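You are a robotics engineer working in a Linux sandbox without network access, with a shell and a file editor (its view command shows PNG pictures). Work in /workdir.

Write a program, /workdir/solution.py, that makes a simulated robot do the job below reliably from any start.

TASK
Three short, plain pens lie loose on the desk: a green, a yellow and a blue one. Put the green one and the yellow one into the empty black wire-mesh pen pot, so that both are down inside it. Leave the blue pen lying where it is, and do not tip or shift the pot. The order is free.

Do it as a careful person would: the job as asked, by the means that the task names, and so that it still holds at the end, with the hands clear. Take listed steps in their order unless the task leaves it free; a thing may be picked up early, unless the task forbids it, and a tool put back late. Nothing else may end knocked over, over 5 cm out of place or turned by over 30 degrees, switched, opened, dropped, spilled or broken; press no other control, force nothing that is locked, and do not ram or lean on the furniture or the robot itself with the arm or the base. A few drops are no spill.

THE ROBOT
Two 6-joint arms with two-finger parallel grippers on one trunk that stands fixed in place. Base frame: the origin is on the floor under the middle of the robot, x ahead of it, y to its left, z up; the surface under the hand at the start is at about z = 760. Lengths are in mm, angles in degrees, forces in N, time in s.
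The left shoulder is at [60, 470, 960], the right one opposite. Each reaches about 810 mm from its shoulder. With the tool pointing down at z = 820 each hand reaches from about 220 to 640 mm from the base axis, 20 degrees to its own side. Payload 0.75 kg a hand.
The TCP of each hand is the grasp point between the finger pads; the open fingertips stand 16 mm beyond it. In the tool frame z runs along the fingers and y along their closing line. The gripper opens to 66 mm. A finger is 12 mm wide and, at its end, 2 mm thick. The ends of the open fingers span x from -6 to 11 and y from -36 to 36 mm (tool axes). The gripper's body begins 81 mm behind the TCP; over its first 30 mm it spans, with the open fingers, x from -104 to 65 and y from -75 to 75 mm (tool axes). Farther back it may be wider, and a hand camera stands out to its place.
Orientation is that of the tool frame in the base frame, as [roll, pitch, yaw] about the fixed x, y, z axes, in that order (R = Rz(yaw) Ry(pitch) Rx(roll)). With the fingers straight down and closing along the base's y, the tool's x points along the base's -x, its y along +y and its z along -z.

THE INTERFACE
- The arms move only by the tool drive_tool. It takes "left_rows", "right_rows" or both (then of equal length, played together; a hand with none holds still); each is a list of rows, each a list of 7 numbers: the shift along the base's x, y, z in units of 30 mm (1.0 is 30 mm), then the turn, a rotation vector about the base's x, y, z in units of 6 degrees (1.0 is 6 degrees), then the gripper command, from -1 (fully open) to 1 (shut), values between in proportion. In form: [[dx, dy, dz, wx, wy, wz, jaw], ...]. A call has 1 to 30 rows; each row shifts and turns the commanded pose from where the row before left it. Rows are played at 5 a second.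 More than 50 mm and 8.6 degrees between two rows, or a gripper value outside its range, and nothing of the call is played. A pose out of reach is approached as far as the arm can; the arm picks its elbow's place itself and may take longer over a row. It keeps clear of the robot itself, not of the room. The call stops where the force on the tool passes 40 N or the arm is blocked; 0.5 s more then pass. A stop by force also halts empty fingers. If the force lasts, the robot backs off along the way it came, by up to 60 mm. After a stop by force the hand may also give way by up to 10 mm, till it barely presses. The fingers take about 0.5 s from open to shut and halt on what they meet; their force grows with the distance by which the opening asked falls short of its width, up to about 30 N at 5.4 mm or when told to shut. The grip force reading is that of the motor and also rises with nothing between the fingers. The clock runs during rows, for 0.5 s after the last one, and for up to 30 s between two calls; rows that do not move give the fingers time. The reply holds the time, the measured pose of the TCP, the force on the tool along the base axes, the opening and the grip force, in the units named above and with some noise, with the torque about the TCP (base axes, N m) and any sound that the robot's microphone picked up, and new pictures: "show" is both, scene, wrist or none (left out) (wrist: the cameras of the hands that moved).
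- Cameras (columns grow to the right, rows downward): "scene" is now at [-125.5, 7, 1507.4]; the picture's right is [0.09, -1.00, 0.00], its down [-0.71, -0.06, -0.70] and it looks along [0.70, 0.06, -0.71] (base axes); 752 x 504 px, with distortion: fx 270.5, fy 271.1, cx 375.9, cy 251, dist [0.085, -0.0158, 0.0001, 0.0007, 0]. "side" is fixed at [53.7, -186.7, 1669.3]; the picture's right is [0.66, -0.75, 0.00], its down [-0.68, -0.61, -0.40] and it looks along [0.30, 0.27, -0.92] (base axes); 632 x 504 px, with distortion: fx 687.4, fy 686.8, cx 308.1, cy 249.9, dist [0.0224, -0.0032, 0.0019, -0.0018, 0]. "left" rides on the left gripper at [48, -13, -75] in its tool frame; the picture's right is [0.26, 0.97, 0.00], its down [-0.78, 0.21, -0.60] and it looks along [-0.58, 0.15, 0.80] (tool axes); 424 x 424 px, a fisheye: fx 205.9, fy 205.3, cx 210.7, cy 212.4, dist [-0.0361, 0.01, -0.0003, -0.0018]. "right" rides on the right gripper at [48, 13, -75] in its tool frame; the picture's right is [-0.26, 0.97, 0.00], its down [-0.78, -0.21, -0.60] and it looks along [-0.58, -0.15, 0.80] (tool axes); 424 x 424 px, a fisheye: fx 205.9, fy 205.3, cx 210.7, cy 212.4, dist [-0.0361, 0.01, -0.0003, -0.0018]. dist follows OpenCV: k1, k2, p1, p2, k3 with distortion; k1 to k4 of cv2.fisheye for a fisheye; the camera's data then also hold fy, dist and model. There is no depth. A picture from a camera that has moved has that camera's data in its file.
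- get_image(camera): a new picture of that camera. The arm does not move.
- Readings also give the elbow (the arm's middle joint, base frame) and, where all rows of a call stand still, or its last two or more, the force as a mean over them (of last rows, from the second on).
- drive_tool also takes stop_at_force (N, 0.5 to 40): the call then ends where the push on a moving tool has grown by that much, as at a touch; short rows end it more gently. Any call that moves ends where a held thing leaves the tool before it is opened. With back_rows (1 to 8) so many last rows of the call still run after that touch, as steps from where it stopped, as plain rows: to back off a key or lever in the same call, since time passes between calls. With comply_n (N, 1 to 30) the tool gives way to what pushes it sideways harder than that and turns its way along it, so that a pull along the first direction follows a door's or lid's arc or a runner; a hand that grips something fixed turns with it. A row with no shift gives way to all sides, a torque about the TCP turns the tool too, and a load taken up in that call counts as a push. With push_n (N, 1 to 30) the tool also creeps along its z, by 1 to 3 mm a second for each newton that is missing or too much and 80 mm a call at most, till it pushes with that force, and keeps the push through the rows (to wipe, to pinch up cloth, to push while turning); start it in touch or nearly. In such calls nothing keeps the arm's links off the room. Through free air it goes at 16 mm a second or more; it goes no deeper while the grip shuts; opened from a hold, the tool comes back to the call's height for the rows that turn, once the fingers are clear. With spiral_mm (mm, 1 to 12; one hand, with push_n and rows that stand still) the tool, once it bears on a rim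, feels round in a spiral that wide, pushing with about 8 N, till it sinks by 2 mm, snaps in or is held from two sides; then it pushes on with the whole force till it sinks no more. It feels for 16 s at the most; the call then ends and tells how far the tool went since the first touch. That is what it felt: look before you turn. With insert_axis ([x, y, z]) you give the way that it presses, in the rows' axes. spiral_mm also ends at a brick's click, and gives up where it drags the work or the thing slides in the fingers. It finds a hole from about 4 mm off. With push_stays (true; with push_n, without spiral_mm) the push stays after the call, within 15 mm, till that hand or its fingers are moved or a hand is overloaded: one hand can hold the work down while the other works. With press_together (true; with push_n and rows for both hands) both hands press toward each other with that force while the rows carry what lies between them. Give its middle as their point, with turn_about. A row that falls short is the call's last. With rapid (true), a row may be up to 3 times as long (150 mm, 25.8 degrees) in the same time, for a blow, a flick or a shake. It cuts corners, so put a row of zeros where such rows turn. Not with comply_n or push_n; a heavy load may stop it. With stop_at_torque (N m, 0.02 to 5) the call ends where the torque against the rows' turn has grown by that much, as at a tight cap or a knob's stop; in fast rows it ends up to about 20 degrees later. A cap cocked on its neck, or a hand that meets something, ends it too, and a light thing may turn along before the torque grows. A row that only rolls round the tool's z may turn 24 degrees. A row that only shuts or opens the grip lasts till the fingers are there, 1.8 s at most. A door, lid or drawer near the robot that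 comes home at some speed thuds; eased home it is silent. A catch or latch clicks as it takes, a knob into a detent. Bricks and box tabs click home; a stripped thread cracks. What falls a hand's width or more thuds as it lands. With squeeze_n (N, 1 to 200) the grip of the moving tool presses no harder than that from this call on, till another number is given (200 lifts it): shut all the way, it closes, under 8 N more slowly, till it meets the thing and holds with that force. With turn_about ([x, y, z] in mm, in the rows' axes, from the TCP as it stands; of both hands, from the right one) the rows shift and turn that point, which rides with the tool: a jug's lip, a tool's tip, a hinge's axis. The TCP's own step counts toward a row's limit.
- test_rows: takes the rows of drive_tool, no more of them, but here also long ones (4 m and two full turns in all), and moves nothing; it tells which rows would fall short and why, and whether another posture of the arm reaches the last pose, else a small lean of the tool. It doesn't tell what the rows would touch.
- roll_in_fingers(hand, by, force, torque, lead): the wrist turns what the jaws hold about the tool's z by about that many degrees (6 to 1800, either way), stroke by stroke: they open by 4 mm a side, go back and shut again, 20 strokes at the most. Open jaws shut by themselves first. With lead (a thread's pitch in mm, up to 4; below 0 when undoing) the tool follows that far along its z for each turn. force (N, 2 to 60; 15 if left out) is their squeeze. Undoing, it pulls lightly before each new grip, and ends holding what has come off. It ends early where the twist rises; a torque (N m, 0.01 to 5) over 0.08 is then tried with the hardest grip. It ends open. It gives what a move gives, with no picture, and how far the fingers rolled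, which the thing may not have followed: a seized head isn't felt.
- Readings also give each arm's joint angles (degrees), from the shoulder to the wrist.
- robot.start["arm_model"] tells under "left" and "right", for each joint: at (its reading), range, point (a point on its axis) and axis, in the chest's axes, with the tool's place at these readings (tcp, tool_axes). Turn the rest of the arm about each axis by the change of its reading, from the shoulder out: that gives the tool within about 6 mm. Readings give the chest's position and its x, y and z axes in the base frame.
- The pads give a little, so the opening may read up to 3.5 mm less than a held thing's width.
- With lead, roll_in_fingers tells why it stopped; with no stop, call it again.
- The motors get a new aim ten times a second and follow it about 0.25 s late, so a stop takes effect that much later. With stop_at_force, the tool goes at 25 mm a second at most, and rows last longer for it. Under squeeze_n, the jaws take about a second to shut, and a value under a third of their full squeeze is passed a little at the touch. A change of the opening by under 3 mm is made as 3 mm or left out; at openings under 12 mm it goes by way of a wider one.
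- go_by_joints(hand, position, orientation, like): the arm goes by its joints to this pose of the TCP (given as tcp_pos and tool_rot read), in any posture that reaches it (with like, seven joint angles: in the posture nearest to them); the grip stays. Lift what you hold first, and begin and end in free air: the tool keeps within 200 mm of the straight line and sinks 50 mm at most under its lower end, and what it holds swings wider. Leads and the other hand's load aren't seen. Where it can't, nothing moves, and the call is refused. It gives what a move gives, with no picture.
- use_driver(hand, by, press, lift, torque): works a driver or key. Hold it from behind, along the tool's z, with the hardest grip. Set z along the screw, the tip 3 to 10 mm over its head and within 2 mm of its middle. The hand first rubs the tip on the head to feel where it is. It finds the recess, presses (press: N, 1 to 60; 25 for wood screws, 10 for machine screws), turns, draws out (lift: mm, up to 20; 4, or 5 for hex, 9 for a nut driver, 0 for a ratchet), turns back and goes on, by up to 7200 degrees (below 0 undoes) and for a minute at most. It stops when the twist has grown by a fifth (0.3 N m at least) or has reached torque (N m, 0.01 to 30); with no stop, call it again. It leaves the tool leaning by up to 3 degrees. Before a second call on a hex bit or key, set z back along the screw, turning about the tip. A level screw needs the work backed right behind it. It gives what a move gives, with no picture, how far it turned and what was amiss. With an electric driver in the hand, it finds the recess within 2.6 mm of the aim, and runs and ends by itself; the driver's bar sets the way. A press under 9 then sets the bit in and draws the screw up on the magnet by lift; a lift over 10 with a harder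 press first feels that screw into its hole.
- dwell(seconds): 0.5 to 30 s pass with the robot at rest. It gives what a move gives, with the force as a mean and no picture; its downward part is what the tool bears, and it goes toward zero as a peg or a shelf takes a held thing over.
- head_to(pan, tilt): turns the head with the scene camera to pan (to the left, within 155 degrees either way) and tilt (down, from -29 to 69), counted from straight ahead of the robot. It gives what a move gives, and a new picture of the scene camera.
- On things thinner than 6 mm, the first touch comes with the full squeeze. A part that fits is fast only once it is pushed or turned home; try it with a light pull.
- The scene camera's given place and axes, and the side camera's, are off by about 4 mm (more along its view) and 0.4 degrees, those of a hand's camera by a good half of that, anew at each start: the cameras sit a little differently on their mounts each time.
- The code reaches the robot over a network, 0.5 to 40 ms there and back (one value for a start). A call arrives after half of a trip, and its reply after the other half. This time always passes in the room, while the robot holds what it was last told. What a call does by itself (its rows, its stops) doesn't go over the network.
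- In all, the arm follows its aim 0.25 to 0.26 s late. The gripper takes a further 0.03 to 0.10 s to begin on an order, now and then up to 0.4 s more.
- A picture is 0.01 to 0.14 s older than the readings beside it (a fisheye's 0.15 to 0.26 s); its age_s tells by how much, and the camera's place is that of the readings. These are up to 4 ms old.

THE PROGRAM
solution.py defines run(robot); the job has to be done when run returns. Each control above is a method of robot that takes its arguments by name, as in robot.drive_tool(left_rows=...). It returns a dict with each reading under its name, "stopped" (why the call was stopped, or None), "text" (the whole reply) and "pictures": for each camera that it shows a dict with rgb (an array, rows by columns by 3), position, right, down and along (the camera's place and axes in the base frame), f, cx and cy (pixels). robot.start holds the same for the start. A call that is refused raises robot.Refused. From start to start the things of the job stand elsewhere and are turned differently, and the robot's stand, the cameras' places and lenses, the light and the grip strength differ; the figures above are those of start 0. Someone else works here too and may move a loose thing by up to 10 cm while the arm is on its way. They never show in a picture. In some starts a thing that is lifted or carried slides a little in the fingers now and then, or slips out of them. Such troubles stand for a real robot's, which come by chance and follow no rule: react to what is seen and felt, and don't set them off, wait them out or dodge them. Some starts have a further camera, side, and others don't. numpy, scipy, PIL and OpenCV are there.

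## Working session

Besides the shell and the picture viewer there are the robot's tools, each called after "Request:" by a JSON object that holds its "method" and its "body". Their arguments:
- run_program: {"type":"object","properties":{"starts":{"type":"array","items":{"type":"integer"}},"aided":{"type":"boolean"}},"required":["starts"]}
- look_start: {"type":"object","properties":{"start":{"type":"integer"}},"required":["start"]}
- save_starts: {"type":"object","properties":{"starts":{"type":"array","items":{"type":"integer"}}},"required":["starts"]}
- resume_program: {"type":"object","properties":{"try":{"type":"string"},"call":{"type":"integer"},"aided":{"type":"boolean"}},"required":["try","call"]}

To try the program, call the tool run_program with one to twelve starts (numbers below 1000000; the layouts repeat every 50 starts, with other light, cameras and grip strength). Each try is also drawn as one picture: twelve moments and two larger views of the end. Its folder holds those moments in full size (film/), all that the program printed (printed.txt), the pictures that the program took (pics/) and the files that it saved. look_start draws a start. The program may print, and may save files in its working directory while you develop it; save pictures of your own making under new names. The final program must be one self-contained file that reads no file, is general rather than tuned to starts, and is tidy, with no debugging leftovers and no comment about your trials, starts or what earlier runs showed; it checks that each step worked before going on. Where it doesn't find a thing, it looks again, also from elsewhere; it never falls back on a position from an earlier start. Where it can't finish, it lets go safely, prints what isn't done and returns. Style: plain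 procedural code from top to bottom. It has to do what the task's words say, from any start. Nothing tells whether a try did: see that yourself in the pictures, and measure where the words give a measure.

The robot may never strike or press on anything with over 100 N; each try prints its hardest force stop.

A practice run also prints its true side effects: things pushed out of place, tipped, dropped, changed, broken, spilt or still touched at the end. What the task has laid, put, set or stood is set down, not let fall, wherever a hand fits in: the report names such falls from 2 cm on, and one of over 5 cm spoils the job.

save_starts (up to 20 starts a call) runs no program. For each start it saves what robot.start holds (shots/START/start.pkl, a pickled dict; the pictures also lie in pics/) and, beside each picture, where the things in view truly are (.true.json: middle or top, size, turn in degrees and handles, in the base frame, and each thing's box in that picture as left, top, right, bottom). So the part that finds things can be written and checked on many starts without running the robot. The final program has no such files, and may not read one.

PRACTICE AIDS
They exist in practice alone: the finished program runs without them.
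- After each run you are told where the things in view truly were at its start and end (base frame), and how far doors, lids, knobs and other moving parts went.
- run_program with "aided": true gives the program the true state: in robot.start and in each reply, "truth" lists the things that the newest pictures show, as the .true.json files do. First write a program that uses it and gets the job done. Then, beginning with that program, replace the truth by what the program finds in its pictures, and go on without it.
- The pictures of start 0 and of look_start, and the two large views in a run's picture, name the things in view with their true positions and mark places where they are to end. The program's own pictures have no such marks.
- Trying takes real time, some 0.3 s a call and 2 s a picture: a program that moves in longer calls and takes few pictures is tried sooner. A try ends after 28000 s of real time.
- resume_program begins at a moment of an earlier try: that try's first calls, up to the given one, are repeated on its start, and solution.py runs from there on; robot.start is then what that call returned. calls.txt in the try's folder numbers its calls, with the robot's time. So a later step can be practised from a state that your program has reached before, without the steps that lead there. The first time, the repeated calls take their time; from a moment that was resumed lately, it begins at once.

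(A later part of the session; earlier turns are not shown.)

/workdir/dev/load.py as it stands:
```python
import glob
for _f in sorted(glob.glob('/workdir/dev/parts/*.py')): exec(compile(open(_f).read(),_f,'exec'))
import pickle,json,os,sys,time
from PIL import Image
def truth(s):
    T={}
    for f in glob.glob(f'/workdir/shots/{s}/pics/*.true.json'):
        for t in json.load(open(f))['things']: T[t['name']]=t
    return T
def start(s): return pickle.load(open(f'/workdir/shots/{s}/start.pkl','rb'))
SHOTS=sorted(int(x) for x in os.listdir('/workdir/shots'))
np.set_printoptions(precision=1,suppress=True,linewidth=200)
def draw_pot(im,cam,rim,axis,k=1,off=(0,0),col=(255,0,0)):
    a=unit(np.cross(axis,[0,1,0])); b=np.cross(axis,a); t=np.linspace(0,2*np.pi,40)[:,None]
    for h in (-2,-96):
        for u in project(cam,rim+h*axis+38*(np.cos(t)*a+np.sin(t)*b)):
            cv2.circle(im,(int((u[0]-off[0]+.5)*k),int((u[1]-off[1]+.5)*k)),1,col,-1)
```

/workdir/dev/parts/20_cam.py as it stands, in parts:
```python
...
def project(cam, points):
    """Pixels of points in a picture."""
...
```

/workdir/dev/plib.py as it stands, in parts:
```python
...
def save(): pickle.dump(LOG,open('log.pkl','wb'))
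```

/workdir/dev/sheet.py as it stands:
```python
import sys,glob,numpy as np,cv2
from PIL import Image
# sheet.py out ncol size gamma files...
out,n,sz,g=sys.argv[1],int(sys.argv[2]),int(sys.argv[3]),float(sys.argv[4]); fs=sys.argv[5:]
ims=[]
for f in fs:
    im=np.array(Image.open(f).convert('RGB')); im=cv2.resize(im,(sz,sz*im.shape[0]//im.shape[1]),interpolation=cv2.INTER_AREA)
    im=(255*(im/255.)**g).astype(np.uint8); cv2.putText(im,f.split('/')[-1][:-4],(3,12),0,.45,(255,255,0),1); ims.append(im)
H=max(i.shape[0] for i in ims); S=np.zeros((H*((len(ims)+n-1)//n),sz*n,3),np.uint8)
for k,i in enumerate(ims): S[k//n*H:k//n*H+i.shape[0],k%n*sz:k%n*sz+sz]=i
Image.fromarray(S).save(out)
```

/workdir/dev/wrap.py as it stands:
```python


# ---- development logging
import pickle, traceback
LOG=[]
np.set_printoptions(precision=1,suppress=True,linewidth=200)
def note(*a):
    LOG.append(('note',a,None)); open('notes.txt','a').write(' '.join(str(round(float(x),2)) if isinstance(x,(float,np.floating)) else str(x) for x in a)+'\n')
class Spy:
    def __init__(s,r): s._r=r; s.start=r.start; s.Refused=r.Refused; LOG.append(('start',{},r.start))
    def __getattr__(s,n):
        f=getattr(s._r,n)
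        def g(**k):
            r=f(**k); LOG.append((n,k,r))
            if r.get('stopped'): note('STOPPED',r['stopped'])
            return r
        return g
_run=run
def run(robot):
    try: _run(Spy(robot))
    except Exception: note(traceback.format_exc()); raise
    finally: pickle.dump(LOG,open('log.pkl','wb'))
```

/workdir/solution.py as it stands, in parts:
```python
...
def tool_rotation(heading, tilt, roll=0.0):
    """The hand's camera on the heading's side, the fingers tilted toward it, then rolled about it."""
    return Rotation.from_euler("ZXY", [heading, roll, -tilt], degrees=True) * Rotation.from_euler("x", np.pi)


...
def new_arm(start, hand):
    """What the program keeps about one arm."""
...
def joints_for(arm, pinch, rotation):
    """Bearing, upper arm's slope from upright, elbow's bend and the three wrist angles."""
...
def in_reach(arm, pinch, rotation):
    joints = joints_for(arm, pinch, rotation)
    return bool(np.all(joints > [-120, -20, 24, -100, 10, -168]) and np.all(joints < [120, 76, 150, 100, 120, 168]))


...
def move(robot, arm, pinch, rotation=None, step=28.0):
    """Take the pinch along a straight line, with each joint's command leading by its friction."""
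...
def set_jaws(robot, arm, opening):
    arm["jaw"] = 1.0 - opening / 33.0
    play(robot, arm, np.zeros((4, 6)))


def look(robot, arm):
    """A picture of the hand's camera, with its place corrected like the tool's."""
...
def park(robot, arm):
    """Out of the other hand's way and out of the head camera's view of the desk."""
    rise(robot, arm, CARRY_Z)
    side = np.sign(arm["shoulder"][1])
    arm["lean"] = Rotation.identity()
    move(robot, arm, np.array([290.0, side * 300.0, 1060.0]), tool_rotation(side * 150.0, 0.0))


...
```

View /workdir/v/a.png

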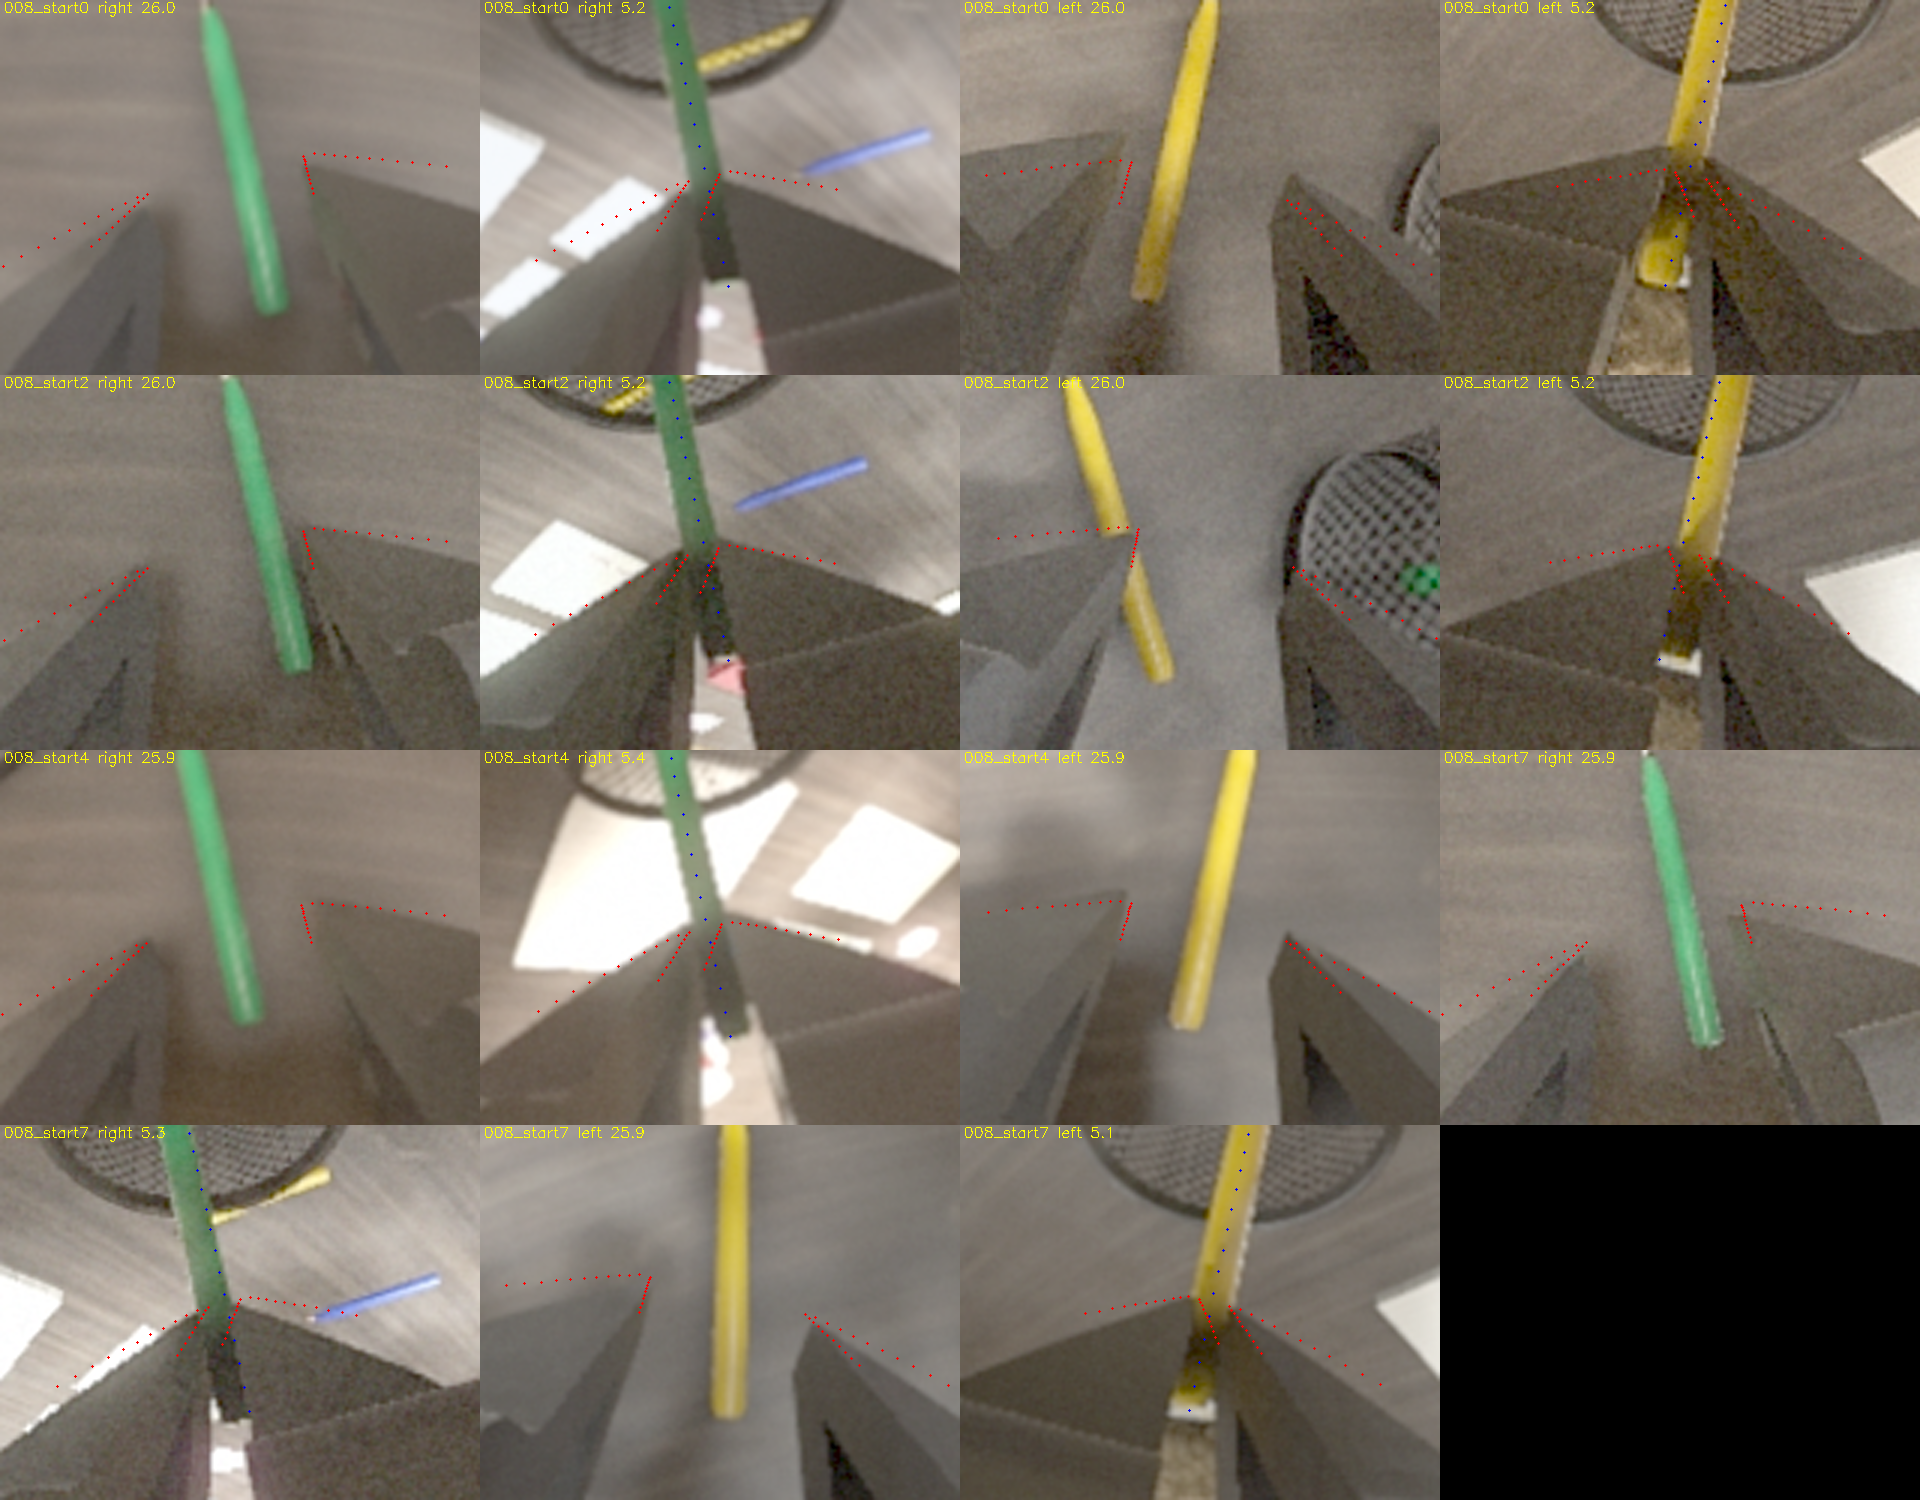

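```bash
cd /workdir && python3 dev/sheet.py v/a.png 4 480 0.6 shots/{0,1,2,3}/pics/000_left.png shots/{4,5,6,7}/pics/000_right.png shots/{8,9,10,11}/pics/000_left.png
```

```text
(no output)
```

View /workdir/v/a.png

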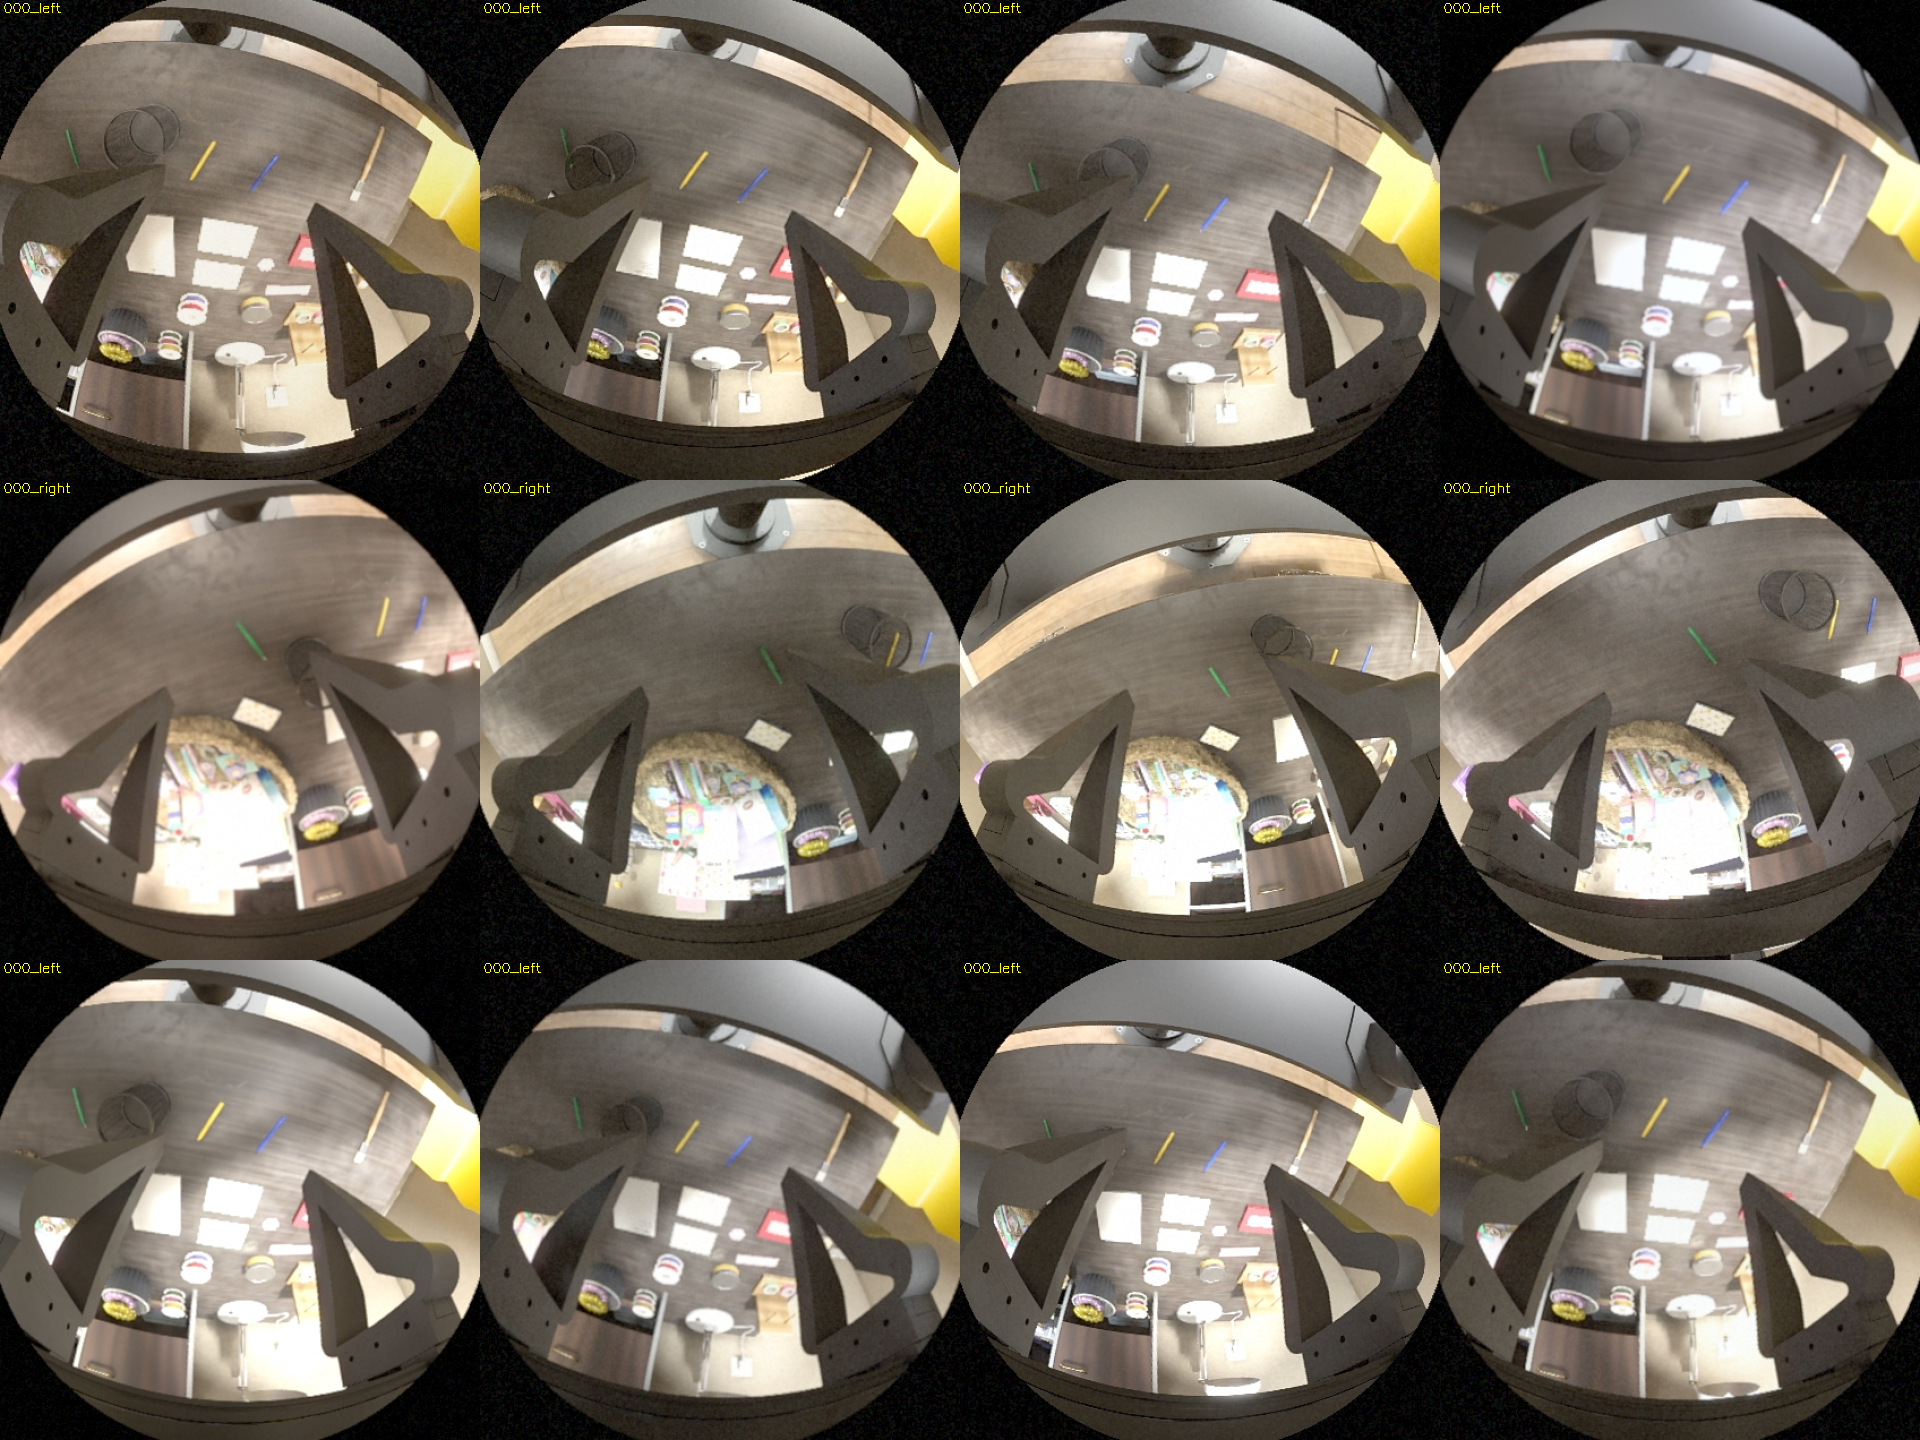

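```bash
cd /workdir && cat > dev/probe/bg.py <<'EOF'

def run(robot):
    arms = [new_arm(robot.start, hand) for hand in ("left", "right")]
    for arm in arms: park(robot, arm)
    for arm in arms:
        side=np.sign(arm['shoulder'][1])
        for p,h,t in (((420,330,1120),180,-55),((450,330,1180),180,-80),((420,450,1150),-150,-70),((300,600,1080),-110,-30)):
            rot=tool_rotation(side*h,t); P=np.array(p)*[1,side,1.]
            note(arm['hand'],p,in_reach(arm,P,rot),joints_for(arm,P,rot))
            if in_reach(arm,P,rot):
                move(robot,arm,P,rot); look(robot,arm)
        park(robot,arm)
EOF
cat dev/parts/[1-6]*.py dev/probe/bg.py dev/wrap.py > solution.py
```

```text
(no output)
```

Request:
{"method": "run_program", "body": {"starts": [1], "aided": true}}

```text
start 1: the program ran to its end; ended at 35 s after 20 calls; force stops 0; side effects: none; picture: runs/011_start1/film.png
truly, at the start (base frame, mm): green mini pen middle [400.0, -120.0, 763.0], turned -70.0 degrees; pen pot middle [400.0, -19.0, 809.0], turned 28.0 degrees; yellow mini pen middle [400.0, 120.0, 763.0], turned -110.0 degrees; blue mini pen middle [400.0, 220.0, 763.0], turned -110.0 degrees; floral pocket mirror middle [541.0, -145.0, 765.0], turned -130.0 degrees; cream note card middle [540.0, 190.0, 761.0], turned -90.0 degrees; paste brush middle [323.0, 400.0, 765.0], turned -90.0 degrees; lemon print bag clip lever middle [577.0, -268.0, 781.0], turned to -0.0 degrees (shut 0.0, open 20.0); order pad middle [585.0, 40.0, 764.0], turned -86.0 degrees; paper flower middle [590.0, 285.0, 760.0], turned -80.0 degrees; ink pad lid middle [534.0, 380.0, 775.0], turned to -0.0 degrees (shut 0.0, open 178.0); ink pad middle [534.0, 380.0, 767.0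], turned -90.0 degrees; long marker cap middle [571.0, -368.0, 775.0], turned 83.0 degrees; green note card middle [640.0, 190.0, 761.0], turned -90.0 degrees; floral click pen middle [616.0, -306.0, 774.0], turned 85.0 degrees; mint sticky note pad middle [654.0, -217.0, 774.0], turned -85.0 degrees
truly, at the end (base frame, mm): green mini pen middle [400.0, -120.0, 763.0], turned -70.0 degrees; pen pot middle [400.0, -19.0, 809.0], turned 28.0 degrees; yellow mini pen middle [400.0, 120.0, 763.0], turned -110.0 degrees; paste brush middle [323.0, 400.0, 765.0], turned -90.0 degrees; blue mini pen middle [400.0, 220.0, 763.0], turned -110.0 degrees; ink pad lid middle [534.0, 380.0, 775.0], turned to -0.0 degrees (shut 0.0, open 178.0); ink pad middle [534.0, 380.0, 767.0], turned -90.0 degrees; grey floral bag clip lever middle [570.0, -232.0, 781.0], turned to -0.0 degrees (shut 0.0, open 20.0); lemon print bag clip lever middle [577.0, -268.0, 781.0], turned to -0.0 degrees (shut 0.0, open 20.0); long marker cap middle [571.0, -368.0, 775.0], turned 83.0 degrees; cream note card middle [540.0, 190.0, 761.0], turned -90.0 degrees; floral pocket mirror middle [541.0, -145.0, 765.0], turned -130.0 degrees; rubber stamp middle [550.0, 490.0, 799.0], turned -90.0 degrees; paper flower middle [590.0, 285.0, 760.0], turned -80.0 degrees; lilac crystal pen middle [605.0, -352.0, 774.0], turned 85.0 degrees; teal highlighter middle [629.0, -320.0, 776.0], turned 82.0 degrees
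truly, parts that move: lemon print bag clip lever turns from 0 (shut) to 20 (open) degrees: -0 at the start, -0 to -0 on the way, -0 at the end; ink pad lid turns from 0 (shut) to 178 (open) degrees: -0 at the start, -0 to -0 on the way, -0 at the end; correction tape supply reel turns from 0 (shut) to 360 (open) degrees: -0 at the start, -0 to -0 on the way, -0 at the end; grey floral bag clip lever turns from 0 (shut) to 20 (open) degrees: -0 at the start, -0 to -0 on the way, -0 at the end
```

```bash
cd /workdir && R=$(ls -d runs/* | tail -1); cat $R/notes.txt; python3 dev/sheet.py v/a.png 4 424 0.8 $(ls $R/pics/*.png | grep -v 000_)
```

```text
left (420, 330, 1120) True [-37.1 -12.7 105.8  42.6  46.9 -55.6]
left (450, 330, 1180) True [-37.9 -13.1 110.9  83.8  37.4 -89.9]
left (420, 450, 1150) True [-32.8 -14.5 110.9  70.7  62.3 -86.7]
left (300, 600, 1080) True [  8.4 -18.  105.4  26.7  78.5 -63.7]
right (420, 330, 1120) True [ 37.  -12.7 105.8 -42.6  46.8  55.6]
right (450, 330, 1180) True [ 37.8 -13.  110.9 -83.8  37.4  89.9]
right (420, 450, 1150) True [ 32.7 -14.4 110.8 -70.7  62.2  86.7]
right (300, 600, 1080) True [ -8.4 -17.9 105.4 -26.7  78.5  63.7]
```

View /workdir/v/a.png

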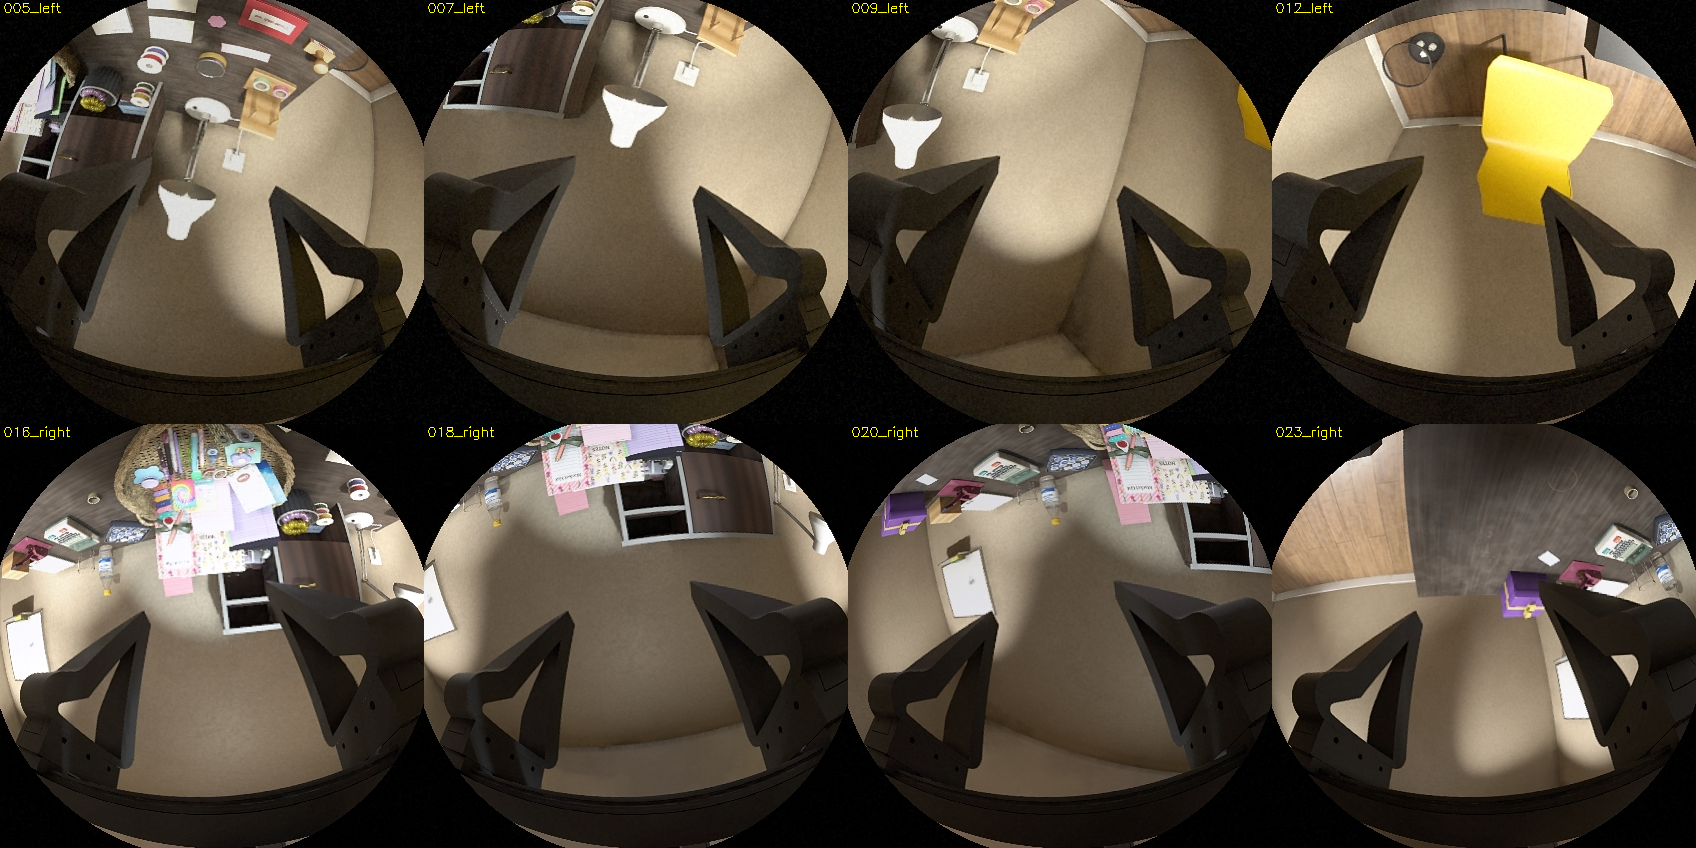

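```bash
cd /workdir && cat > dev/probe/bg.py <<'EOF'

def run(robot):
    arms = [new_arm(robot.start, hand) for hand in ("left", "right")]
    for arm in arms:
        side=np.sign(arm['shoulder'][1])
        move(robot,arm,np.array([420,side*450,1150.]),tool_rotation(-side*150,-75))
        for w in (66,40,16):
            set_jaws(robot,arm,w); look(robot,arm)
EOF
cat dev/parts/[1-6]*.py dev/probe/bg.py dev/wrap.py > solution.py
```

```text
(no output)
```

Request:
{"method": "run_program", "body": {"starts": [0,2,4,5,7], "aided": true}}

```text
start 0: the program ran to its end; ended at 17 s after 14 calls; force stops 0; side effects: none; picture: runs/012_start0/film.png
truly, at the start (base frame, mm): green mini pen middle [400.0, -120.0, 763.0], turned -70.0 degrees; pen pot middle [356.0, 36.0, 809.0], turned -93.0 degrees; yellow mini pen middle [400.0, 120.0, 763.0], turned -110.0 degrees; blue mini pen middle [400.0, 220.0, 763.0], turned -110.0 degrees; floral pocket mirror middle [541.0, -145.0, 765.0], turned -130.0 degrees; cream note card middle [540.0, 190.0, 761.0], turned -90.0 degrees; paste brush middle [323.0, 400.0, 765.0], turned -90.0 degrees; lemon print bag clip lever middle [577.0, -268.0, 781.0], turned to -0.0 degrees (shut 0.0, open 20.0); lemon print bag clip middle [580.0, -267.0, 775.0], turned -69.0 degrees; order pad middle [585.0, 40.0, 764.0], turned -86.0 degrees; paper flower middle [590.0, 285.0, 760.0], turned -80.0 degrees; ink pad lid middle [534.0, 380.0, 775.0], turned to -0.0 degrees (shut 0.0, open 178.0); yellow flower magnet middle [636.0, -226.0, 783.0], turned -90.0 degrees; ink pad middle [534.0, 380.0, 767.0], turned -90.0 degrees; green note card middle [640.0, 190.0, 761.0], turned -90.0 degrees; long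 marker cap middle [571.0, -368.0, 775.0], turned 83.0 degrees
truly, at the end (base frame, mm): green mini pen middle [400.0, -120.0, 763.0], turned -70.0 degrees; pen pot middle [356.0, 36.0, 809.0], turned -93.0 degrees; yellow mini pen middle [400.0, 120.0, 763.0], turned -110.0 degrees; rubber stamp middle [550.0, 490.0, 799.0], turned -90.0 degrees; paste brush middle [323.0, 400.0, 765.0], turned -90.0 degrees; ink pad lid middle [534.0, 380.0, 775.0], turned to -0.0 degrees (shut 0.0, open 178.0); long marker cap middle [571.0, -368.0, 775.0], turned 83.0 degrees; ink pad middle [534.0, 380.0, 767.0], turned -90.0 degrees; lilac crystal pen middle [605.0, -352.0, 774.0], turned 85.0 degrees; white pencil middle [625.0, -363.0, 774.0], turned 83.0 degrees; black twin marker middle [636.0, -376.0, 775.0], turned 83.0 degrees; lemon print bag clip lever middle [577.0, -268.0, 781.0], turned to -0.0 degrees (shut 0.0, open 20.0); teal highlighter middle [629.0, -320.0, 776.0], turned 82.0 degrees
truly, parts that move: lemon print bag clip lever turns from 0 (shut) to 20 (open) degrees: -0 at the start, -0 to -0 on the way, -0 at the end; ink pad lid turns from 0 (shut) to 178 (open) degrees: -0 at the start, -0 to -0 on the way, -0 at the end

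start 2: the program ran to its end; ended at 18 s after 14 calls; force stops 0; side effects: none; picture: runs/012_start2/film.png
truly, at the start (base frame, mm): green mini pen middle [450.0, -120.0, 763.0], turned -70.0 degrees; pen pot middle [387.0, 57.0, 809.0], turned 92.0 degrees; yellow mini pen middle [450.0, 120.0, 763.0], turned -110.0 degrees; blue mini pen middle [450.0, 220.0, 763.0], turned -110.0 degrees; paste brush middle [373.0, 400.0, 765.0], turned -90.0 degrees; floral pocket mirror middle [591.0, -145.0, 765.0], turned -130.0 degrees; cream note card middle [590.0, 190.0, 761.0], turned -90.0 degrees; lemon print bag clip lever middle [627.0, -268.0, 781.0], turned to -0.0 degrees (shut 0.0, open 20.0); lemon print bag clip middle [630.0, -267.0, 775.0], turned -69.0 degrees; order pad middle [635.0, 40.0, 764.0], turned -86.0 degrees; ink pad lid middle [584.0, 380.0, 775.0], turned to -0.0 degrees (shut 0.0, open 178.0); ink pad middle [584.0, 380.0, 767.0], turned -90.0 degrees; paper flower middle [640.0, 285.0, 760.0], turned -80.0 degrees; pink flower magnet middle [688.0, -202.0, 783.0], turned -90.0 degrees
truly, at the end (base frame, mm): green mini pen middle [450.0, -120.0, 763.0], turned -70.0 degrees; pen pot middle [387.0, 57.0, 809.0], turned 92.0 degrees; yellow mini pen middle [450.0, 120.0, 763.0], turned -110.0 degrees; paste brush middle [373.0, 400.0, 765.0], turned -90.0 degrees; rubber stamp middle [600.0, 490.0, 799.0], turned -90.0 degrees; ink pad lid middle [584.0, 380.0, 775.0], turned to -0.0 degrees (shut 0.0, open 178.0); ink pad middle [584.0, 380.0, 767.0], turned -90.0 degrees; long marker cap middle [621.0, -368.0, 775.0], turned 83.0 degrees
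truly, parts that move: lemon print bag clip lever turns from 0 (shut) to 20 (open) degrees: -0 at the start, -0 to -0 on the way, -0 at the end; ink pad lid turns from 0 (shut) to 178 (open) degrees: -0 at the start, -0 to -0 on the way, -0 at the end

start 4: the program ran to its end; ended at 18 s after 14 calls; force stops 0; side effects: none; picture: runs/012_start4/film.png
truly, at the start (base frame, mm): green mini pen middle [400.0, -120.0, 763.0], turned -70.0 degrees; pen pot middle [453.0, -34.0, 809.0], turned -92.0 degrees; yellow mini pen middle [400.0, 120.0, 763.0], turned -110.0 degrees; blue mini pen middle [400.0, 220.0, 763.0], turned -110.0 degrees; floral pocket mirror middle [541.0, -145.0, 765.0], turned -130.0 degrees; cream note card middle [540.0, 190.0, 761.0], turned -90.0 degrees; order pad middle [585.0, 40.0, 764.0], turned -86.0 degrees; lemon print bag clip lever middle [577.0, -268.0, 781.0], turned to -0.0 degrees (shut 0.0, open 20.0); paste brush middle [323.0, 400.0, 765.0], turned -90.0 degrees; paper flower middle [590.0, 285.0, 760.0], turned -80.0 degrees; green note card middle [640.0, 190.0, 761.0], turned -90.0 degrees; long marker cap middle [571.0, -368.0, 775.0], turned 83.0 degrees; mint sticky note pad middle [654.0, -217.0, 774.0], turned -85.0 degrees; ink pad lid middle [534.0, 380.0, 775.0], turned to -0.0 degrees (shut 0.0, open 178.0); floral click pen middle [616.0, -306.0, 774.0], turned 85.0 degrees; ink pad middle [534.0, 380.0, 767.0], turned -90.0 degrees
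truly, at the end (base frame, mm): green mini pen middle [400.0, -120.0, 763.0], turned -70.0 degrees; pen pot middle [453.0, -34.0, 809.0], turned -92.0 degrees; yellow mini pen middle [400.0, 120.0, 763.0], turned -110.0 degrees; paste brush middle [323.0, 400.0, 765.0], turned -90.0 degrees; rubber stamp middle [550.0, 490.0, 799.0], turned -90.0 degrees; ink pad lid middle [534.0, 380.0, 775.0], turned to -0.0 degrees (shut 0.0, open 178.0); ink pad middle [534.0, 380.0, 767.0], turned -90.0 degrees; long marker cap middle [571.0, -368.0, 775.0], turned 83.0 degrees; lilac crystal pen middle [605.0, -352.0, 774.0], turned 85.0 degrees; white pencil middle [625.0, -363.0, 774.0], turned 83.0 degrees; lemon print bag clip lever middle [577.0, -268.0, 781.0], turned to -0.0 degrees (shut 0.0, open 20.0); blue mini pen middle [400.0, 220.0, 763.0], turned -110.0 degrees
truly, parts that move: lemon print bag clip lever turns from 0 (shut) to 20 (open) degrees: -0 at the start, -0 to -0 on the way, -0 at the end; ink pad lid turns from 0 (shut) to 178 (open) degrees: -0 at the start, -0 to -0 on the way, -0 at the end; correction tape supply reel turns from 0 (shut) to 360 (open) degrees: -0 at the start, -0 to -0 on the way, -0 at the end

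start 5: the program ran to its end; ended at 18 s after 14 calls; force stops 0; side effects: none; picture: runs/012_start5/film.png
truly, at the start (base frame, mm): green mini pen middle [450.0, -70.0, 763.0], turned -70.0 degrees; pen pot middle [399.0, 99.0, 809.0], turned 75.0 degrees; yellow mini pen middle [450.0, 170.0, 763.0], turned -110.0 degrees; blue mini pen middle [450.0, 270.0, 763.0], turned -110.0 degrees; floral pocket mirror middle [591.0, -95.0, 765.0], turned -130.0 degrees; lemon print bag clip lever middle [627.0, -218.0, 781.0], turned to -0.0 degrees (shut 0.0, open 20.0); paste brush middle [373.0, 450.0, 765.0], turned -90.0 degrees; yellow flower magnet middle [686.0, -176.0, 783.0], turned -90.0 degrees; cream note card middle [590.0, 240.0, 761.0], turned -90.0 degrees; floral click pen middle [666.0, -256.0, 774.0], turned 85.0 degrees
truly, at the end (base frame, mm): green mini pen middle [450.0, -70.0, 763.0], turned -70.0 degrees; pen pot middle [399.0, 99.0, 809.0], turned 75.0 degrees; yellow mini pen middle [450.0, 170.0, 763.0], turned -110.0 degrees; paste brush middle [373.0, 450.0, 765.0], turned -90.0 degrees; ink pad lid middle [584.0, 430.0, 775.0], turned to -0.0 degrees (shut 0.0, open 178.0); ink pad middle [584.0, 430.0, 767.0], turned -90.0 degrees; blue mini pen middle [450.0, 270.0, 763.0], turned -110.0 degrees; rubber stamp middle [600.0, 540.0, 799.0], turned -90.0 degrees
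truly, parts that move: lemon print bag clip lever turns from 0 (shut) to 20 (open) degrees: -0 at the start, -0 to -0 on the way, -0 at the end; ink pad lid turns from 0 (shut) to 178 (open) degrees: -0 at the start, -0 to -0 on the way, -0 at the end

start 7: the program ran to its end; ended at 18 s after 14 calls; force stops 0; side effects: none; picture: runs/012_start7/film.png
truly, at the start (base frame, mm): green mini pen middle [400.0, -120.0, 763.0], turned -70.0 degrees; pen pot middle [340.0, 28.0, 809.0], turned 39.0 degrees; yellow mini pen middle [400.0, 120.0, 763.0], turned -110.0 degrees; blue mini pen middle [400.0, 220.0, 763.0], turned -110.0 degrees; floral pocket mirror middle [541.0, -145.0, 765.0], turned -130.0 degrees; cream note card middle [540.0, 190.0, 761.0], turned -90.0 degrees; grey floral bag clip lever middle [570.0, -232.0, 781.0], turned to -0.0 degrees (shut 0.0, open 20.0); grey floral bag clip middle [572.0, -230.0, 775.0], turned -55.0 degrees; lemon print bag clip lever middle [577.0, -268.0, 781.0], turned to -0.0 degrees (shut 0.0, open 20.0); paste brush middle [323.0, 400.0, 765.0], turned -90.0 degrees; order pad middle [585.0, 40.0, 764.0], turned -86.0 degrees; lemon print bag clip middle [580.0, -267.0, 775.0], turned -69.0 degrees; pink flower magnet middle [638.0, -202.0, 783.0], turned -90.0 degrees; yellow flower magnet middle [636.0, -226.0, 783.0], turned -90.0 degrees; paper flower middle [590.0, 285.0, 760.0], turned -80.0 degrees; ink pad lid middle [534.0, 380.0, 775.0], turned to -0.0 degrees (shut 0.0, open 178.0)
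truly, at the end (base frame, mm): green mini pen middle [400.0, -120.0, 763.0], turned -70.0 degrees; pen pot middle [340.0, 28.0, 809.0], turned 39.0 degrees; yellow mini pen middle [400.0, 120.0, 763.0], turned -110.0 degrees; rubber stamp middle [550.0, 490.0, 799.0], turned -90.0 degrees; paste brush middle [323.0, 400.0, 765.0], turned -90.0 degrees; ink pad lid middle [534.0, 380.0, 775.0], turned to -0.0 degrees (shut 0.0, open 178.0); ink pad middle [534.0, 380.0, 767.0], turned -90.0 degrees; long marker cap middle [571.0, -368.0, 775.0], turned 83.0 degrees; lilac crystal pen middle [605.0, -352.0, 774.0], turned 85.0 degrees; white pencil middle [625.0, -363.0, 774.0], turned 83.0 degrees; lemon print bag clip lever middle [577.0, -268.0, 781.0], turned to -0.0 degrees (shut 0.0, open 20.0); black twin marker middle [636.0, -376.0, 775.0], turned 83.0 degrees; blue mini pen middle [400.0, 220.0, 763.0], turned -110.0 degrees
truly, parts that move: grey floral bag clip lever turns from 0 (shut) to 20 (open) degrees: -0 at the start, -0 to -0 on the way, -0 at the end; lemon print bag clip lever turns from 0 (shut) to 20 (open) degrees: -0 at the start, -0 to -0 on the way, -0 at the end; ink pad lid turns from 0 (shut) to 178 (open) degrees: -0 at the start, -0 to -0 on the way, -0 at the end
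```

```bash
cd /workdir && cat > dev/t_fing.py <<'EOF'
exec(open('/workdir/dev/load.py').read())
def tool_cams(run):
    out={'left':[],'right':[]}
    L=pickle.load(open(f'/workdir/runs/{run}/log.pkl','rb'))
    for n,k,r in L:
        if n=='drive_tool': rd=r
        if n=='get_image':
            h=k['camera']; cam=dict(r['pictures'][h]); R=Rotation.from_euler('xyz',rd[h+'_tool_rot'],degrees=True).inv()
            cam['position']=R.apply(cam['position']-np.array(rd[h+'_tcp_pos']))
            for a in('right','down','along'): cam[a]=R.apply(cam[a])
            cam['w']=rd[h+'_grip_width']; out[h].append(cam)
    return out
if __name__=='__main__':
    tiles=[]
    C=tool_cams('012_start2')
    for h in C:
        for cam in C[h]:
            print(h,cam['position'],cam['w'])
            im=(255*(cam['rgb'][120:350,30:390]/255.)**.55).astype(np.uint8); k=1.8; im=cv2.resize(im,None,fx=k,fy=k,interpolation=cv2.INTER_CUBIC)
            back=np.arange(0,51,5.); mid=np.interp(back,[0,65],[3.4,1.5]); wide=np.interp(back,[0,50],[5.3,20.4]); th=np.interp(back,[0,50],[1.8,24.2])
            for s in(-1,1):
                for a,t,col in((1,1,(255,0,0)),(-1,0,(0,255,0)),(1,0,(0,0,255))):
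                    P=np.c_[mid+a*wide,s*(cam['w']/2+t*th),16-back]
                    for u in project(cam,P): cv2.circle(im,(int((u[0]-30+.5)*k),int((u[1]-120+.5)*k)),1,col,-1)
            tiles.append(im)
    Image.fromarray(np.vstack([np.hstack(tiles[i:i+3]) for i in range(0,len(tiles),3)])).save('/workdir/v/a.png')
EOF
python3 dev/t_fing.py
```

```text
left [ 48.  -12.3 -74.1] 66.0
left [ 48.2 -12.  -74. ] 40.0
left [ 48.  -11.9 -74.3] 16.0
right [ 48.3  12.5 -74.9] 66.0
right [ 48.1  12.4 -74.9] 40.0
right [ 48.1  12.5 -74.9] 16.0
```

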